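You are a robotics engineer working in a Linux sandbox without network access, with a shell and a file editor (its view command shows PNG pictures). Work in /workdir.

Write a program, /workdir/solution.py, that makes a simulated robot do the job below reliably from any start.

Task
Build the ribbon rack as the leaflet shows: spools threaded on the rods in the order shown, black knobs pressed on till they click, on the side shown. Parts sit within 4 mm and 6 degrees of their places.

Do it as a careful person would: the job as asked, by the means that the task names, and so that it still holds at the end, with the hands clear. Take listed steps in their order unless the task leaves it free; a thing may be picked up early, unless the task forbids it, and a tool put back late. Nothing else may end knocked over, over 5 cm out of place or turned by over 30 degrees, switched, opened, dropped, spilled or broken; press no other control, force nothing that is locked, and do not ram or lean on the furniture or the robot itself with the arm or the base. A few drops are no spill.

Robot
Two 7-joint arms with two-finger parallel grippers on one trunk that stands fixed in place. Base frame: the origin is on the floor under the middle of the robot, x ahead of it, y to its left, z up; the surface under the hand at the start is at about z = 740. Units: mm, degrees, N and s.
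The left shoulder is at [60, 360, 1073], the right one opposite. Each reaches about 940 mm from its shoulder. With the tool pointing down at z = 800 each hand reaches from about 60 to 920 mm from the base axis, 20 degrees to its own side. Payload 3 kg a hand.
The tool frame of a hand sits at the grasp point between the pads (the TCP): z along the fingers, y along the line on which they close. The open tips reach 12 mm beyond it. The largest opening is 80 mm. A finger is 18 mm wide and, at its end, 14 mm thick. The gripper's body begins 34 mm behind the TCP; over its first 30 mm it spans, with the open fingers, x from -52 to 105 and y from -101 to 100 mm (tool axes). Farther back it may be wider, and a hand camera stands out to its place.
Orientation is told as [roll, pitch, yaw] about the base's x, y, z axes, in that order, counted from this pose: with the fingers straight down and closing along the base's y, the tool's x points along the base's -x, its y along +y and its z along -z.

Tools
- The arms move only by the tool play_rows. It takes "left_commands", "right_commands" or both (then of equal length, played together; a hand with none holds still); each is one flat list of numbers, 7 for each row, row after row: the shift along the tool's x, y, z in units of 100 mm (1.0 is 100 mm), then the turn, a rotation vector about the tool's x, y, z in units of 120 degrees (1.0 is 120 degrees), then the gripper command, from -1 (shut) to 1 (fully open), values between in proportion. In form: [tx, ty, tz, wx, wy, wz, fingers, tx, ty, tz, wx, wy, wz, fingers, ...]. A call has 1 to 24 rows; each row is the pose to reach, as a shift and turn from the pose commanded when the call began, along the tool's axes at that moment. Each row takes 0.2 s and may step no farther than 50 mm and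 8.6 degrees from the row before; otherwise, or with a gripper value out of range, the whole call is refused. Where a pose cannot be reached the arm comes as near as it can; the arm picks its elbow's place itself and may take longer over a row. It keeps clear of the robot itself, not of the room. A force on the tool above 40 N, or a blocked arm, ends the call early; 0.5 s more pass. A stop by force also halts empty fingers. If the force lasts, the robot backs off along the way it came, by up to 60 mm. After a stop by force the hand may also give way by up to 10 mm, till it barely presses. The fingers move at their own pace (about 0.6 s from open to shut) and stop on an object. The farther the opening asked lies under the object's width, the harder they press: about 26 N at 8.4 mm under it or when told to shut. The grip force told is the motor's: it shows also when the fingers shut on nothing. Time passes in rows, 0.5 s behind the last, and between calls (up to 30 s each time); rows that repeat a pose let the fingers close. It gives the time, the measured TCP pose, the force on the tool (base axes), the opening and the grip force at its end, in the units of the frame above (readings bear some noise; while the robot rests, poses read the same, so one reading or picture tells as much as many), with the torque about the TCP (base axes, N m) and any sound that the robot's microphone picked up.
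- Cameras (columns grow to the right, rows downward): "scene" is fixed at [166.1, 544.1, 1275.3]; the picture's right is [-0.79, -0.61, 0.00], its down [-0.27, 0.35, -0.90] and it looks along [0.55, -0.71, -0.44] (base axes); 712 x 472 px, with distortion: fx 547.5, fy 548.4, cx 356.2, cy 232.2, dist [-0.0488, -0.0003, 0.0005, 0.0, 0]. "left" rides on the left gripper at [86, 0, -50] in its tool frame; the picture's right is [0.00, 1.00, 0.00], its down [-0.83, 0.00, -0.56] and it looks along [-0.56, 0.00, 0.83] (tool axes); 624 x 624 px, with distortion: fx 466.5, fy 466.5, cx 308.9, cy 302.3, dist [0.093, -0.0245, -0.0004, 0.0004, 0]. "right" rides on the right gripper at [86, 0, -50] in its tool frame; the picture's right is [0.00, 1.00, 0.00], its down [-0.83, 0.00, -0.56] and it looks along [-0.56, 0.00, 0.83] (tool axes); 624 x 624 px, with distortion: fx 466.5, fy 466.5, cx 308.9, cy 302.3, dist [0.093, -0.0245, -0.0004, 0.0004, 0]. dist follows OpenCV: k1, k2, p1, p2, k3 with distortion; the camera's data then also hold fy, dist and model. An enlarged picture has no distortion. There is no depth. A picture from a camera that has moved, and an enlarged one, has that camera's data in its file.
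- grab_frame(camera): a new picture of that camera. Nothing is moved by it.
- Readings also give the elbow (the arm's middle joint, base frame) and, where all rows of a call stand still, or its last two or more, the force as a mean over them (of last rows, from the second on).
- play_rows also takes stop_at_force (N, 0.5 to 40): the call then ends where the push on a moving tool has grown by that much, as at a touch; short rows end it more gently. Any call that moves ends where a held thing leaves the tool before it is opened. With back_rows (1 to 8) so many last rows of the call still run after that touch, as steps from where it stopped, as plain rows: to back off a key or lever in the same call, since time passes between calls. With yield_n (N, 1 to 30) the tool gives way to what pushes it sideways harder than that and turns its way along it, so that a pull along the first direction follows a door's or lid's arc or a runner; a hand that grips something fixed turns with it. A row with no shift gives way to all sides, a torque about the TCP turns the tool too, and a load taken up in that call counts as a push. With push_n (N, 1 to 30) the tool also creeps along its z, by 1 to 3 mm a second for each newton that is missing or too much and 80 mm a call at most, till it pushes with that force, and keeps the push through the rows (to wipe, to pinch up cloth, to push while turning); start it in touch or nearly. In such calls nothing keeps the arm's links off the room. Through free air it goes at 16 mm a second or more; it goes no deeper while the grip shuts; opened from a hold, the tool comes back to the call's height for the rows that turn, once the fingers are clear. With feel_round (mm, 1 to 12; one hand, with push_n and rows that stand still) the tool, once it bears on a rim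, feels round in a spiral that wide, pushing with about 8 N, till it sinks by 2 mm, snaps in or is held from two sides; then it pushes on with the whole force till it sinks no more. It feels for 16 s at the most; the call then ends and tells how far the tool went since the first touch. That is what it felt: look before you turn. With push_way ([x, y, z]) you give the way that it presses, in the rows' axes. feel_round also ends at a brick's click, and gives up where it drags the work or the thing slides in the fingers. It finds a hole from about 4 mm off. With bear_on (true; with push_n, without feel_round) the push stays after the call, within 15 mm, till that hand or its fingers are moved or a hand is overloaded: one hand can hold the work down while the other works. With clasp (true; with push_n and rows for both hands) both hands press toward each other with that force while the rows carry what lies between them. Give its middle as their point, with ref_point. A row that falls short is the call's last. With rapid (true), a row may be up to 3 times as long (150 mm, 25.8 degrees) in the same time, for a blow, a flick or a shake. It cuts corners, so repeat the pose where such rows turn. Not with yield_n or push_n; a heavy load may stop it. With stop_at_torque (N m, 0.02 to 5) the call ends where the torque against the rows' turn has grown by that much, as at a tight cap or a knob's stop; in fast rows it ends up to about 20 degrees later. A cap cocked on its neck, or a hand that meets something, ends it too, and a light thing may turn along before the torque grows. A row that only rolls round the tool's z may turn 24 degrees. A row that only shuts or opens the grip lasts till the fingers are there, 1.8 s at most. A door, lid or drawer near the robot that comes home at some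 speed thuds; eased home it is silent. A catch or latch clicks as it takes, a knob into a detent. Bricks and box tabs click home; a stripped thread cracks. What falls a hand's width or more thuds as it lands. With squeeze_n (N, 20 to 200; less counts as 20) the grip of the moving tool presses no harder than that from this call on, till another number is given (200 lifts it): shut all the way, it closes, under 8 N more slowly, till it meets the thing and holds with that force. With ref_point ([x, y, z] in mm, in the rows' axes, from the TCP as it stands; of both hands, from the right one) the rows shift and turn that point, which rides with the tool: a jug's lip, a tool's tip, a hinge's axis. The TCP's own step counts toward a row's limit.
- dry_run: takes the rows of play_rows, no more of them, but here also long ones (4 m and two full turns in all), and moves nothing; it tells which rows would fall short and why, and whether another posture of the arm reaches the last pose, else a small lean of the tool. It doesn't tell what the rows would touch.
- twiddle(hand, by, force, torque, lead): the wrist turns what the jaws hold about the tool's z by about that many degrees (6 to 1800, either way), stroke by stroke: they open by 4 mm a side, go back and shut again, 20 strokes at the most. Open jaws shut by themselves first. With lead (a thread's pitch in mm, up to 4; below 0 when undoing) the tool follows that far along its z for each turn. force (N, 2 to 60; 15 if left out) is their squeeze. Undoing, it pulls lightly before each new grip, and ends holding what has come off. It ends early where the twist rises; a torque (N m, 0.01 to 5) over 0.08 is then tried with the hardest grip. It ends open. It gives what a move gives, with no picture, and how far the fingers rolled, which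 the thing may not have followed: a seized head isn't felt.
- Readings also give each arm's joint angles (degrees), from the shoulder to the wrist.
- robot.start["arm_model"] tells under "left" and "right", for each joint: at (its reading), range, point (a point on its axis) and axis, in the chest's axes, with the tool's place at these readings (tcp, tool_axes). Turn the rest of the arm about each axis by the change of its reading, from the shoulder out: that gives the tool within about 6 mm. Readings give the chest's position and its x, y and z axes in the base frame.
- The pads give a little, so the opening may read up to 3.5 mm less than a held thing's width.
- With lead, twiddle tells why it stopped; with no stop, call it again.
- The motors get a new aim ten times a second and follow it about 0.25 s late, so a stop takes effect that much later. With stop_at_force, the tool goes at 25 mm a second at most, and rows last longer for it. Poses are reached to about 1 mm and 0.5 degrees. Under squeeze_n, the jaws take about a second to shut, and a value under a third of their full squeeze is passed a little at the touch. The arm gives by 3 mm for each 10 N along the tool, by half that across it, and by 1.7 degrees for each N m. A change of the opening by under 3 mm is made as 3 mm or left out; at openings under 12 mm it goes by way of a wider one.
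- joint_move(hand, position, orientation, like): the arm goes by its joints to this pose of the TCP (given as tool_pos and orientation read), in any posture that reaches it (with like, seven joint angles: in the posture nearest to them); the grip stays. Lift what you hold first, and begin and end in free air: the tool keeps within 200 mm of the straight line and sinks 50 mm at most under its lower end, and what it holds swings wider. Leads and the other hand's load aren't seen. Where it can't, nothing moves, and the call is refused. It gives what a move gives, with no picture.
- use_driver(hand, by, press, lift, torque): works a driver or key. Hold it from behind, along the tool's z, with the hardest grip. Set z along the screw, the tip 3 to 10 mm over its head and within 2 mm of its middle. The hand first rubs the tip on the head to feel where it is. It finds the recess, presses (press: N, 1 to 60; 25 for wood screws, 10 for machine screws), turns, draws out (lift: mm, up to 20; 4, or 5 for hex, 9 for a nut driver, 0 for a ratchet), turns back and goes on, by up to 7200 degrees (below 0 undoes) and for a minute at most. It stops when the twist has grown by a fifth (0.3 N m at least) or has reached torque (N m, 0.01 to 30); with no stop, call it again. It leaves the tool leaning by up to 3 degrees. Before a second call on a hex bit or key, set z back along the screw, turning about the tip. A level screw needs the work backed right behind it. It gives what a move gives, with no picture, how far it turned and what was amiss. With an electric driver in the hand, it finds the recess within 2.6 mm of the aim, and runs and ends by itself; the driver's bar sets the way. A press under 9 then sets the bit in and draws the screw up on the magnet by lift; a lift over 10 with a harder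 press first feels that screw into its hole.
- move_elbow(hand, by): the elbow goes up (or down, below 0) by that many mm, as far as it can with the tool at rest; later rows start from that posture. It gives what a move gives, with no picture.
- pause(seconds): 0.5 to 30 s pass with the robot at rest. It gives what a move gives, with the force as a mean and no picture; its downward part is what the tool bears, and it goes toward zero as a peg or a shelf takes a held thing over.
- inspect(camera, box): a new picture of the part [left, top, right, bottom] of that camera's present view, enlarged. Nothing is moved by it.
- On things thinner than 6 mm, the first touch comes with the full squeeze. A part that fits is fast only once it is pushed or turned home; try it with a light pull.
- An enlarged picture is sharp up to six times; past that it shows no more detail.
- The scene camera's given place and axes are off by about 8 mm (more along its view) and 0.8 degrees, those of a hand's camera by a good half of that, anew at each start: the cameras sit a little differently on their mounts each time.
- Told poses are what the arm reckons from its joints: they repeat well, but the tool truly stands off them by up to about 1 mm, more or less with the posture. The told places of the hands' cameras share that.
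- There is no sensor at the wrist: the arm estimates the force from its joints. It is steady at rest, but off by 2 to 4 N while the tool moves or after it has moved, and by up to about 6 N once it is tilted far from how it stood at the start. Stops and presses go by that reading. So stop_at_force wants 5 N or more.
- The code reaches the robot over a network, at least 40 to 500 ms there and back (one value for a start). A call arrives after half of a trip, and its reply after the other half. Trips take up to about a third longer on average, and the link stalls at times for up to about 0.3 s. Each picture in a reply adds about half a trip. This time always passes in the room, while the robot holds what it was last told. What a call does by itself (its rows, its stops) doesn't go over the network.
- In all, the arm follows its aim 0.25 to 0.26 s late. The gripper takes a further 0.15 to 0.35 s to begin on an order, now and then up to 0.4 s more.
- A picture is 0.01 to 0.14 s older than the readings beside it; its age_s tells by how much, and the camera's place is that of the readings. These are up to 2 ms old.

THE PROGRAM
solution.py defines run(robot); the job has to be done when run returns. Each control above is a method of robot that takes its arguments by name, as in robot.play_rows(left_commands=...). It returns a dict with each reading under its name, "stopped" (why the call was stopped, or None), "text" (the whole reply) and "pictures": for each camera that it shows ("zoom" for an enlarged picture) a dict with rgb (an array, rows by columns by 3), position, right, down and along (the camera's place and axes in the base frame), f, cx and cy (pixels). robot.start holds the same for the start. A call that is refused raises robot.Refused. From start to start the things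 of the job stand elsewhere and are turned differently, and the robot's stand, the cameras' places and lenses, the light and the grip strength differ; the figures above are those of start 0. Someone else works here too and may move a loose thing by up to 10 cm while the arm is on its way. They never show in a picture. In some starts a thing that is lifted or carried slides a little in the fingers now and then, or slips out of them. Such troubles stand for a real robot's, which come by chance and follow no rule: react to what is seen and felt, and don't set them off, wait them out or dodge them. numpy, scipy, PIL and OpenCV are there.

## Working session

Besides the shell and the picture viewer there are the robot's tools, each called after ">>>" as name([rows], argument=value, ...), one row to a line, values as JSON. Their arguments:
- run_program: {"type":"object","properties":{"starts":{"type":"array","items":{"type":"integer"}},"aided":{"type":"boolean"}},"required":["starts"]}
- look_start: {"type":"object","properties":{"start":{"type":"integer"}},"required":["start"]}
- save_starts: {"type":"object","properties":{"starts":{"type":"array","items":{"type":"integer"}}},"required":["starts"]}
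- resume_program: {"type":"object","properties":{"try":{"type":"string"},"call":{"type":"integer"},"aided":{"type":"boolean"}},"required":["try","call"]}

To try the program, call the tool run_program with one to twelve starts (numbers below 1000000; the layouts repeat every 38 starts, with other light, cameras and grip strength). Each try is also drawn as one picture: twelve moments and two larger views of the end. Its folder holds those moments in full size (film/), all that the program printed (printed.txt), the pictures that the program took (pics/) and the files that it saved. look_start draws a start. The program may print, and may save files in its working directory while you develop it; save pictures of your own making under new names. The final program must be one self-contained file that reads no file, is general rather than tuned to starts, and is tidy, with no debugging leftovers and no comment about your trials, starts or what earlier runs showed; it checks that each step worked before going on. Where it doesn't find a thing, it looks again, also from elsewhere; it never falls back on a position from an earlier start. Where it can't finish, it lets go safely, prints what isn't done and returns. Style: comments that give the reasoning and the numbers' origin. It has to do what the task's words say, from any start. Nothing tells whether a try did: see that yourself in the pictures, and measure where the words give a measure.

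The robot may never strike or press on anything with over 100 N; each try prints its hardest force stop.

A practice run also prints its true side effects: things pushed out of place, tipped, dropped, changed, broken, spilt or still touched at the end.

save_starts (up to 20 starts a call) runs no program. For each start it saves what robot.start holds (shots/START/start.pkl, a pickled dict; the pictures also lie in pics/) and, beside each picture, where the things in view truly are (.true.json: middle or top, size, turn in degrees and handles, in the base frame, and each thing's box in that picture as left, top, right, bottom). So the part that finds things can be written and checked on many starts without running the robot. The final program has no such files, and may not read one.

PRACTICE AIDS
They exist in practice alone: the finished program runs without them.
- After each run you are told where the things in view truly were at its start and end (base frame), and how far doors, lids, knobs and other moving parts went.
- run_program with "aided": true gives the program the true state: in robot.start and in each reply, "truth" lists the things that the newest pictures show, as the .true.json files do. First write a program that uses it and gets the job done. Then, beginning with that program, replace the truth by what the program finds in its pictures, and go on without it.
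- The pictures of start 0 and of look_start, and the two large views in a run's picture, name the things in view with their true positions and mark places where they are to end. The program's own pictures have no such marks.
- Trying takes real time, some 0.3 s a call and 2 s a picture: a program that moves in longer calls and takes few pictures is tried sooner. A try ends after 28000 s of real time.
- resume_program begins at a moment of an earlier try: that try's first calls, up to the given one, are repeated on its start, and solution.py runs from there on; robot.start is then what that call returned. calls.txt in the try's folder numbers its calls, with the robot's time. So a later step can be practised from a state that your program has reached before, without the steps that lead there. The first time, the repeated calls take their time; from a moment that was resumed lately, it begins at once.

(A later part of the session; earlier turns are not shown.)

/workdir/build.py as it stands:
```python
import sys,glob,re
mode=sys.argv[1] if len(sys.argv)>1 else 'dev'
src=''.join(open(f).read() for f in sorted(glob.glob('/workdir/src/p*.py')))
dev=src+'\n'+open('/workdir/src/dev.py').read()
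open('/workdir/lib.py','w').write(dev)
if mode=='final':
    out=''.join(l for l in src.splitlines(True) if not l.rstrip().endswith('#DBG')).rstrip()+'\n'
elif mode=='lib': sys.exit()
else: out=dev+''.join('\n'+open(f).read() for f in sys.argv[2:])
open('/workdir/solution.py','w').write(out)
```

View /workdir/v/a.png

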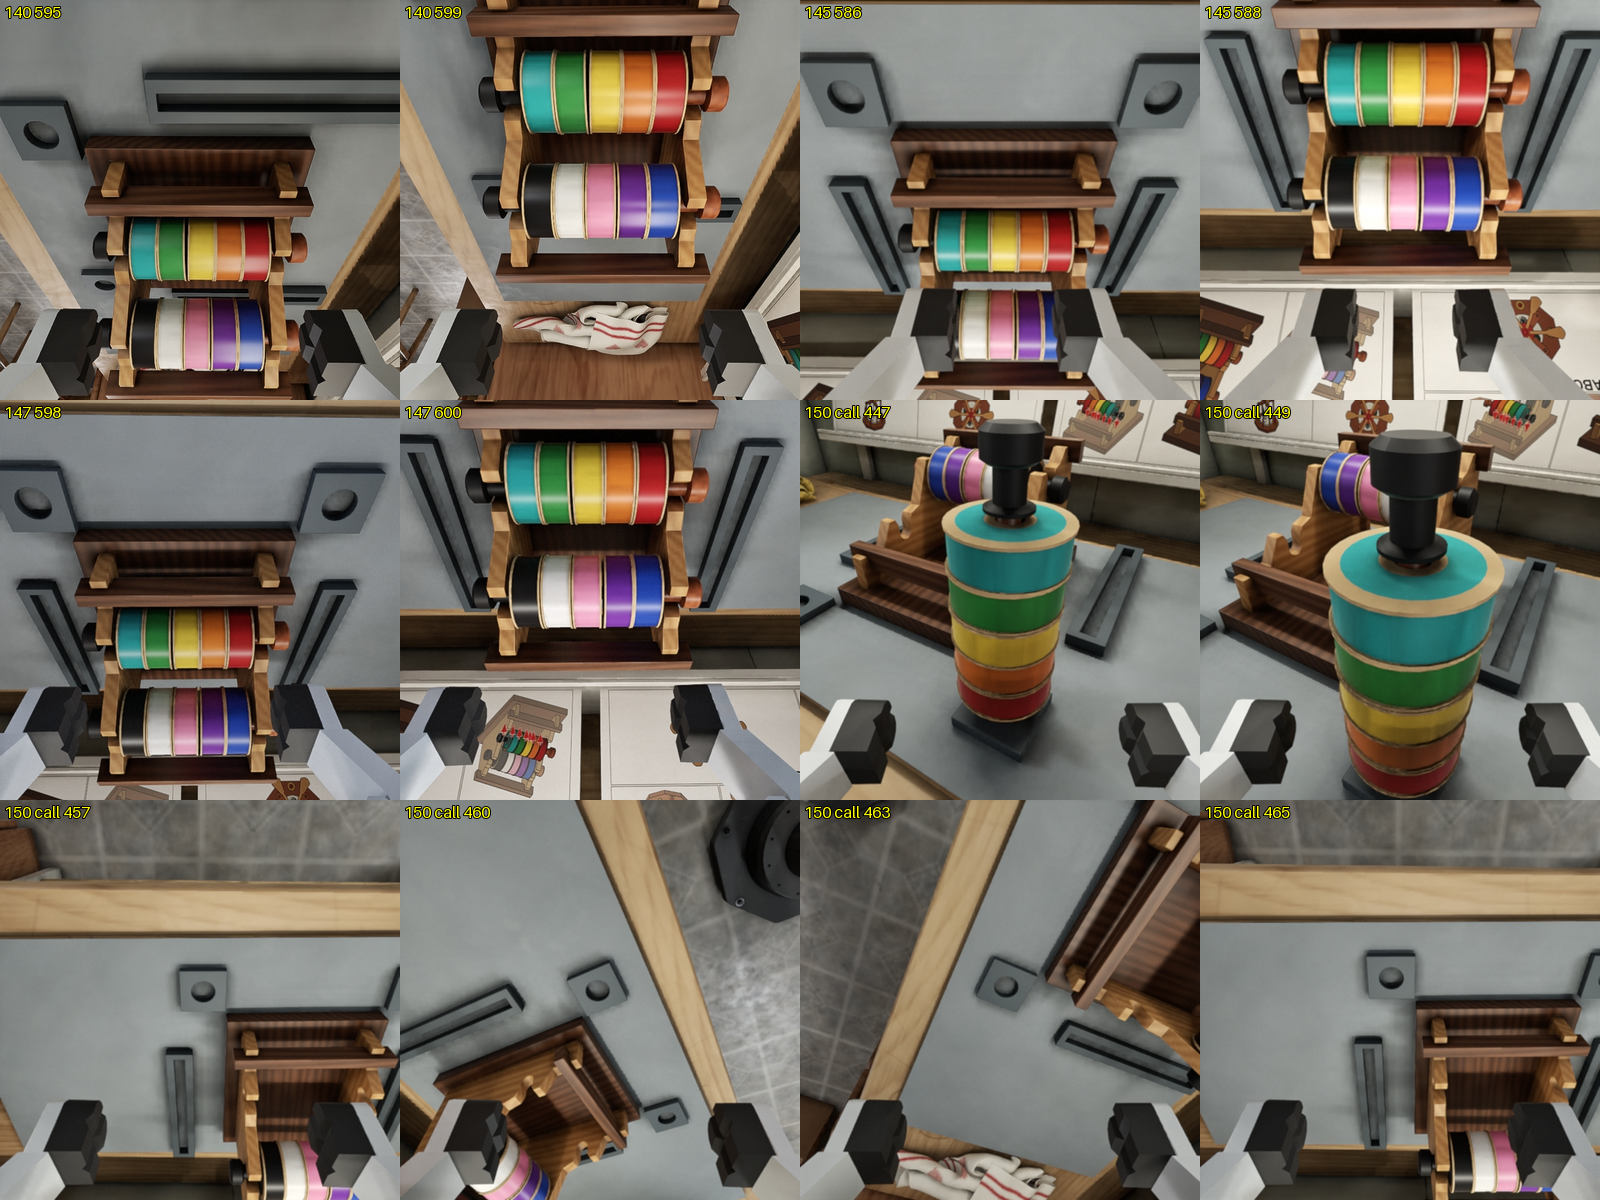

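```bash
cd /workdir && cat runs/066_start146/printed.txt | head; grep -v 'joint_move$\|inspect$\|play_rows$\|pause$' runs/066_start146/calls.txt | head; cat > solution.py <<'E'
def run(robot):
    print(robot.start['text'][:1500])
    print({k: v for k, v in robot.start.items() if k in ('stopped', 'heard')})
    for k in range(4):
        r = robot.grab_frame(camera='scene')
        print(r.get('t'), r.get('heard'), [(t['name'], t['centre']) for t in r.get('truth', []) if 'rod' in t['name'] or 'yellow r' in t['name']])
E
```

```text
Trouble: the white is not where it was.
```

>>> resume_program(try="066_start150", call=452, aided=true)

```text
start 150: the program ran to its end; ended at 824 s after 4 calls; force stops 0; side effects: none; picture: runs/067_start150/film.png
truly, at the start (base frame, mm): ribbon rack base middle [713.0, -44.0, 758.0], turned -89.0 degrees; notched rack side middle [736.0, 94.0, 811.0], turned -89.0 degrees; cross rail middle [740.0, 146.0, 759.0], turned -1.0 degrees; ribbon rod middle [556.0, 63.0, 822.0], turned -89.0 degrees; small red ribbon spool middle [710.0, -303.0, 759.0], turned -89.0 degrees; small orange ribbon spool middle [701.0, 213.0, 759.0], turned -89.0 degrees; small yellow ribbon spool middle [573.0, -321.0, 759.0], turned 76.0 degrees; small green ribbon spool middle [593.0, 150.0, 759.0], turned 178.0 degrees; small teal ribbon spool middle [804.0, -301.0, 759.0], turned -89.0 degrees; notched rack side middle [741.0, -182.0, 811.0], turned -89.0 degrees; cross rail middle [746.0, -234.0, 759.0], turned 3.0 degrees; ribbon rod middle [560.0, -157.0, 822.0], turned -89.0 degrees; small blue ribbon spool middle [795.0, 215.0, 759.0], turned -89.0 degrees; small purple ribbon spool middle [669.0, -385.0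, 759.0], turned -89.0 degrees; small pink ribbon spool middle [584.0, 278.0, 759.0], turned -157.0 degrees; small white ribbon spool middle [764.0, -384.0, 759.0], turned -89.0 degrees
truly, at the end (base frame, mm): ribbon rack base middle [690.0, -43.0, 758.0], turned -88.0 degrees; notched rack side middle [689.0, 18.0, 815.0], turned -88.0 degrees; cross rail middle [615.0, -45.0, 794.0], turned -88.0 degrees; ribbon rod middle [721.0, -34.0, 848.0], turned -178.0 degrees; small orange ribbon spool middle [906.0, 531.0, 767.0], turned 146.0 degrees; small green ribbon spool middle [885.0, 496.0, 767.0], turned 144.0 degrees; notched rack side middle [693.0, -106.0, 815.0], turned -88.0 degrees; cross rail middle [767.0, -41.0, 874.0], turned 92.0 degrees; small blue ribbon spool middle [720.0, -3.0, 846.0], turned -178.0 degrees; small purple ribbon spool middle [721.0, -23.0, 846.0], turned 2.0 degrees; small pink ribbon spool middle [721.0, -45.0, 846.0], turned -178.0 degrees; small white ribbon spool middle [722.0, -66.0, 846.0], turned 2.0 degrees; small black ribbon spool middle [723.0, -86.0, 846.0], turned -178.0 degrees; black rod knob middle [861.0, 454.0, 767.0], turned -32.0 degrees; ribbon rack board middle [673.0, -45.0, 750.0], turned -89.0 degrees; tea towel middle [685.0, -502.0, 763.0], its own corners [[673.0, -536.0, 741.0], [805.0, -463.0, 741.0], [674.0, -436.0, 762.0], [511.0, -515.0, 742.0]], 19% lying open
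t: 823.2
left_tool_pos: [558.3, -158.2, 884.8]
left_orientation: [-1.0, 72.3, -150.9]
left_force: [-1.0, 1.7, 2.2]
left_wrist_torque: [-0.1, -0.02, -0.3]
left_finger_gap: 53.0
left_grasp_force: 0.0
left_joint angles: [63.3, 51.0, -3.7, 82.6, -74.0, 76.8, -48.5]
left_elbow: [198.0, 97.1, 1208.0]
right_tool_pos: [450.3, -463.0, 1029.7]
right_orientation: [0.0, 0.0, 0.1]
right_force: [-1.9, -1.7, 0.0]
right_wrist_torque: [0.05, -0.23, 0.01]
right_finger_gap: 0.0
right_grasp_force: 18.5
right_joint angles: [-15.8, -22.2, 1.0, 148.3, 0.5, 53.9, -15.2]
right_elbow: [18.9, -347.0, 1397.2]
left joints allow a turn about the tool's z of: [160.0, -170.0]
chest position: [-0.2, -0.3, 1073.2]
chest axes: [[1.0, 0.0, 0.0], [0.0, 1.0, 0.0002], [0.0, -0.0002, 1.0]]
heard: thud, thud
stopped in row 6 (left hand): the held thing left the tool; the commanded pose is now the measured one
{'stopped': 'stopped in row 6 (left hand): the held thing left the tool; the commanded pose is now the measured one', 'heard': 'thud, thud'}
None None [('ribbon rod', [721.0, -34.0, 848.0]), ('small yellow ribbon spool', [889.0, 520.0, 768.0]), ('ribbon rod', [895.0, 526.0, 767.0])]
None None [('ribbon rod', [721.0, -34.0, 848.0]), ('small yellow ribbon spool', [897.0, 512.0, 768.0]), ('ribbon rod', [902.0, 521.0, 767.0])]
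None None [('ribbon rod', [721.0, -34.0, 848.0]), ('small yellow ribbon spool', [895.0, 514.0, 767.0]), ('ribbon rod', [899.0, 522.0, 766.0])]
None None [('ribbon rod', [721.0, -34.0, 848.0]), ('small yellow ribbon spool', [895.0, 514.0, 767.0]), ('ribbon rod', [900.0, 522.0, 766.0])]
```

```bash
cd /workdir && cp final_B.py solution.py && ls runs | tail -1
```

```text
067_start150
```

```bash
cd /workdir
python build.py dev
```

```text
(no output)
```

>>> run_program(starts=[146], aided=true)

```text
start 146: the program ran to its end; ended at 955 s after 493 calls; force stops 0; side effects: none; picture: runs/068_start146/film.png
truly, at the start (base frame, mm): ribbon rack base middle [710.0, -132.0, 758.0], turned -89.0 degrees; notched rack side middle [732.0, 6.0, 811.0], turned -89.0 degrees; cross rail middle [736.0, 58.0, 759.0], turned -1.0 degrees; ribbon rod middle [553.0, -26.0, 822.0], turned -89.0 degrees; small red ribbon spool middle [708.0, -390.0, 759.0], turned -89.0 degrees; small orange ribbon spool middle [696.0, 126.0, 759.0], turned -89.0 degrees; small yellow ribbon spool middle [611.0, -379.0, 759.0], turned -89.0 degrees; small green ribbon spool middle [530.0, 87.0, 759.0], turned 164.0 degrees; small teal ribbon spool middle [802.0, -388.0, 759.0], turned -89.0 degrees; notched rack side middle [738.0, -270.0, 811.0], turned -89.0 degrees; cross rail middle [744.0, -321.0, 759.0], turned 3.0 degrees; ribbon rod middle [558.0, -246.0, 822.0], turned -89.0 degrees; small blue ribbon spool middle [790.0, 128.0, 759.0], turned -89.0 degrees; small purple ribbon spool middle [639.0, -470.0, 759.0], turned 74.0 degrees; small pink ribbon spool middle [556.0, 227.0, 759.0], turned 173.0 degrees; small white ribbon spool middle [810.0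, -472.0, 759.0], turned 151.0 degrees
truly, at the end (base frame, mm): ribbon rack base middle [685.0, -132.0, 758.0], turned -88.0 degrees; notched rack side middle [683.0, -70.0, 815.0], turned -88.0 degrees; cross rail middle [761.0, -130.0, 874.0], turned 92.0 degrees; ribbon rod middle [716.0, -122.0, 848.0], turned -178.0 degrees; small red ribbon spool middle [653.0, -91.0, 801.0], turned 1.0 degrees; small orange ribbon spool middle [653.0, -111.0, 801.0], turned 1.0 degrees; small yellow ribbon spool middle [654.0, -133.0, 801.0], turned -179.0 degrees; small green ribbon spool middle [654.0, -154.0, 801.0], turned -179.0 degrees; small teal ribbon spool middle [655.0, -174.0, 801.0], turned 2.0 degrees; notched rack side middle [687.0, -194.0, 815.0], turned -88.0 degrees; cross rail middle [610.0, -134.0, 794.0], turned 92.0 degrees; ribbon rod middle [653.0, -122.0, 803.0], turned -179.0 degrees; small blue ribbon spool middle [715.0, -90.0, 846.0], turned -178.0 degrees; small purple ribbon spool middle [716.0, -110.0, 846.0], turned -178.0 degrees; small pink ribbon spool middle [716.0, -134.0, 846.0], turned 2.0 degrees; small white ribbon spool middle [717.0, -154.0, 846.0], turned -178.0 degrees
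Trouble: the rail does not lie as it seemed to.
```

```bash
cd /workdir && cp final_B.py solution.py && d=runs/$(ls runs | tail -1) && echo $d && grep -n 'PRESS\|stopped\|TROUBLE' $d/log.txt | cut -c1-330 | head -30
```

```text
runs/068_start146
412:  rows right [ 722.5 -193.7  846.3] err [-0.5  0.  -6.9  0.1 -0.   0.1] F [-0.6  0.6  1.3] gap 11.9 [18 39 -4 96  4 45 10] {'stop_at_force': 10.0} {'stopped': 'stopped in row 8 (right hand): the force on the tool changed by as much as was asked; the commanded pose now l'}
457:  rows left [695.4 -69.7 845.8] err [ 0.   0.2 -5.7  0.2 -0.  -0.1] F [-1.1 -1.   1.1] gap 11.9 [34 56  1 65 -1 59 36] {'stop_at_force': 10.0} {'stopped': 'stopped in row 9 (left hand): the force on the tool changed by as much as was asked; the commanded pose now li'}
484:TROUBLE the rail does not lie as it seemed to
517:  rows right [ 761.7 -141.1  878.2] err [-0.5 -0.5 -8.3  0.4 -0.1 -0.2] F [0.1 0.5 0.1] gap 11.9 [ 13  45   6  80  -6  54 -71] {'stop_at_force': 10.0} {'stopped': 'stopped in row 11 (right hand): the force on the tool changed by as much as was asked; the commanded pose now '}
589:  rows right [ 609.5 -133.3  797.9] err [ 0.3  0.3 -8.1 -0.1  0.  -0.2] F [-1.6  0.6 -0.8] gap 11.9 [ 15  33   8 116  -8  31 -64] {'stop_at_force': 10.0} {'stopped': 'stopped in row 9 (right hand): the force on the tool changed by as much as was asked; the commanded pose now l'}
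792:  rows right [558.  -29.1 920.3] err [-13.   -0.6  -4.6   0.1  -0.2  -0.1] F [ 0.9  0.4 -0.4] gap 22.4 [   1   43   19   94   47   89 -136] {'stop_at_force': 7} {'stopped': 'stopped in row 4 (right hand): the force on the tool changed by as much as was asked; the commanded pose now l'}
799:  rows right [557.3 -29.4 910.7] err [-4.   0.1 -1.2  0.   0.2  0.1] F [0.4 1.8 0.8] gap 22.4 [   1   43   19   94   46   88 -136] {'stop_at_force': 7} {'stopped': 'stopped in row 7 (right hand): the force on the tool changed by as much as was asked; the commanded pose now l'}
811:PRESS 0.42036946909809103 [-2.2, -0.7, 22.6] ['snap']
1039:  rows right [ 561.2 -248.9  909.4] err [-3.2 -0.4 -1.  -0.   0.   0.2] F [-1.7  1.4 -2.2] gap 22.4 [ -15   40   13   97   35  102 -147] {'stop_at_force': 7} {'stopped': 'stopped in row 7 (right hand): the force on the tool changed by as much as was asked; the commanded pose now l', 'heard': 'snap'}
```

```bash
cd /workdir && cmp solution.py runs/066_start150/solution.py && cmp solution.py runs/066_start139/solution.py && echo "identical to the tested file" && python -m py_compile solution.py && sed -n 1,32p solution.py && echo ---- && grep -n -i -E 'DBG|truth|pickle|open\(|sleep|trial|earlier run|start [0-9]|seed|debug|TODO' solution.py; echo "print calls:"; grep -n 'print(' solution.py; for r in 056 066; do echo $r; cat runs/${r}_start*/printed.txt | grep -v nowhere | sort | uniq -c | sort -rn | cut -c1-120; done
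```

```text
identical to the tested file
"""Builds the ribbon rack of the leaflet with two arms and their hand cameras.

The leaflet's steps: 1 the base, 2 two sides into its slots, 3 two cross rails
into the sides' seats, 4 the upper rod, 5 the lower rod.  Each rod is threaded
where it stands in its holder, closed with a black knob, and laid in the notches
with the knob on the right, seen from the rack's low end.

Every step goes the same way: find the part by fitting its edges to a picture,
choose a grip that the arm can make at both ends of the way without touching
anything, look at how the part lies in the fingers, set it in by feel, and look
at the result.  Units are mm, degrees and N; a pose is a 4 x 4 matrix.
"""
import functools
import itertools
from collections import namedtuple
from dataclasses import dataclass, replace

import cv2
import numpy as np
from scipy.sparse.csgraph import dijkstra
from scipy.spatial import ConvexHull
from scipy.spatial.transform import Rotation


class Trouble(Exception):
    """An attempt went wrong; the caller may look again and retry."""


# --------------------------------------------------------------------------
# Poses and convex solids
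# --------------------------------------------------------------------------

----
print calls:
2311:                print(f'Trouble: {trouble}.')
2749:        print(f'Not done, since {reason}:', ', '.join(left_to_do) + '.')
2753:        print(f'Not done, since {reason}: taking the hands away.')
056
      7 Trouble: no grip takes the teal to its place.
      2 Trouble: the knob is not where it was.
      2 Trouble: no free way for the left arm.
      1 Trouble: the yellow is not where it was.
      1 Trouble: the teal is not where it was.
      1 Trouble: the rail has slipped out of the left hand.
      1 Trouble: the purple is not where it was.
      1 Trouble: the pink has slipped out of the left hand.
      1 Trouble: the loaded rod met something as it was lifted.
      1 Trouble: the loaded rod is not seen to have gone home.
      1 Not done, since no grip takes the teal to its place: the teal spool, setting the lower knob on, pressing the low
      1 Not done, since a knob has come off its rod: the upper rod, the red spool, the orange spool, the yellow spool, t
066
      3 Trouble: the loaded rod is not seen to have gone home.
      2 Trouble: the rail is not where it was.
      2 Trouble: the black has slipped out of the left hand.
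      1 Trouble: the white is not where it was.
      1 Trouble: the rail has slipped out of the left hand.
      1 Trouble: the purple is not where it was.
      1 Trouble: the pink is not where it was.
      1 Trouble: the loaded rod has slipped out of the left hand.
      1 Trouble: the knob is not where it was.
      1 Trouble: the green has slipped out of the left hand.
```

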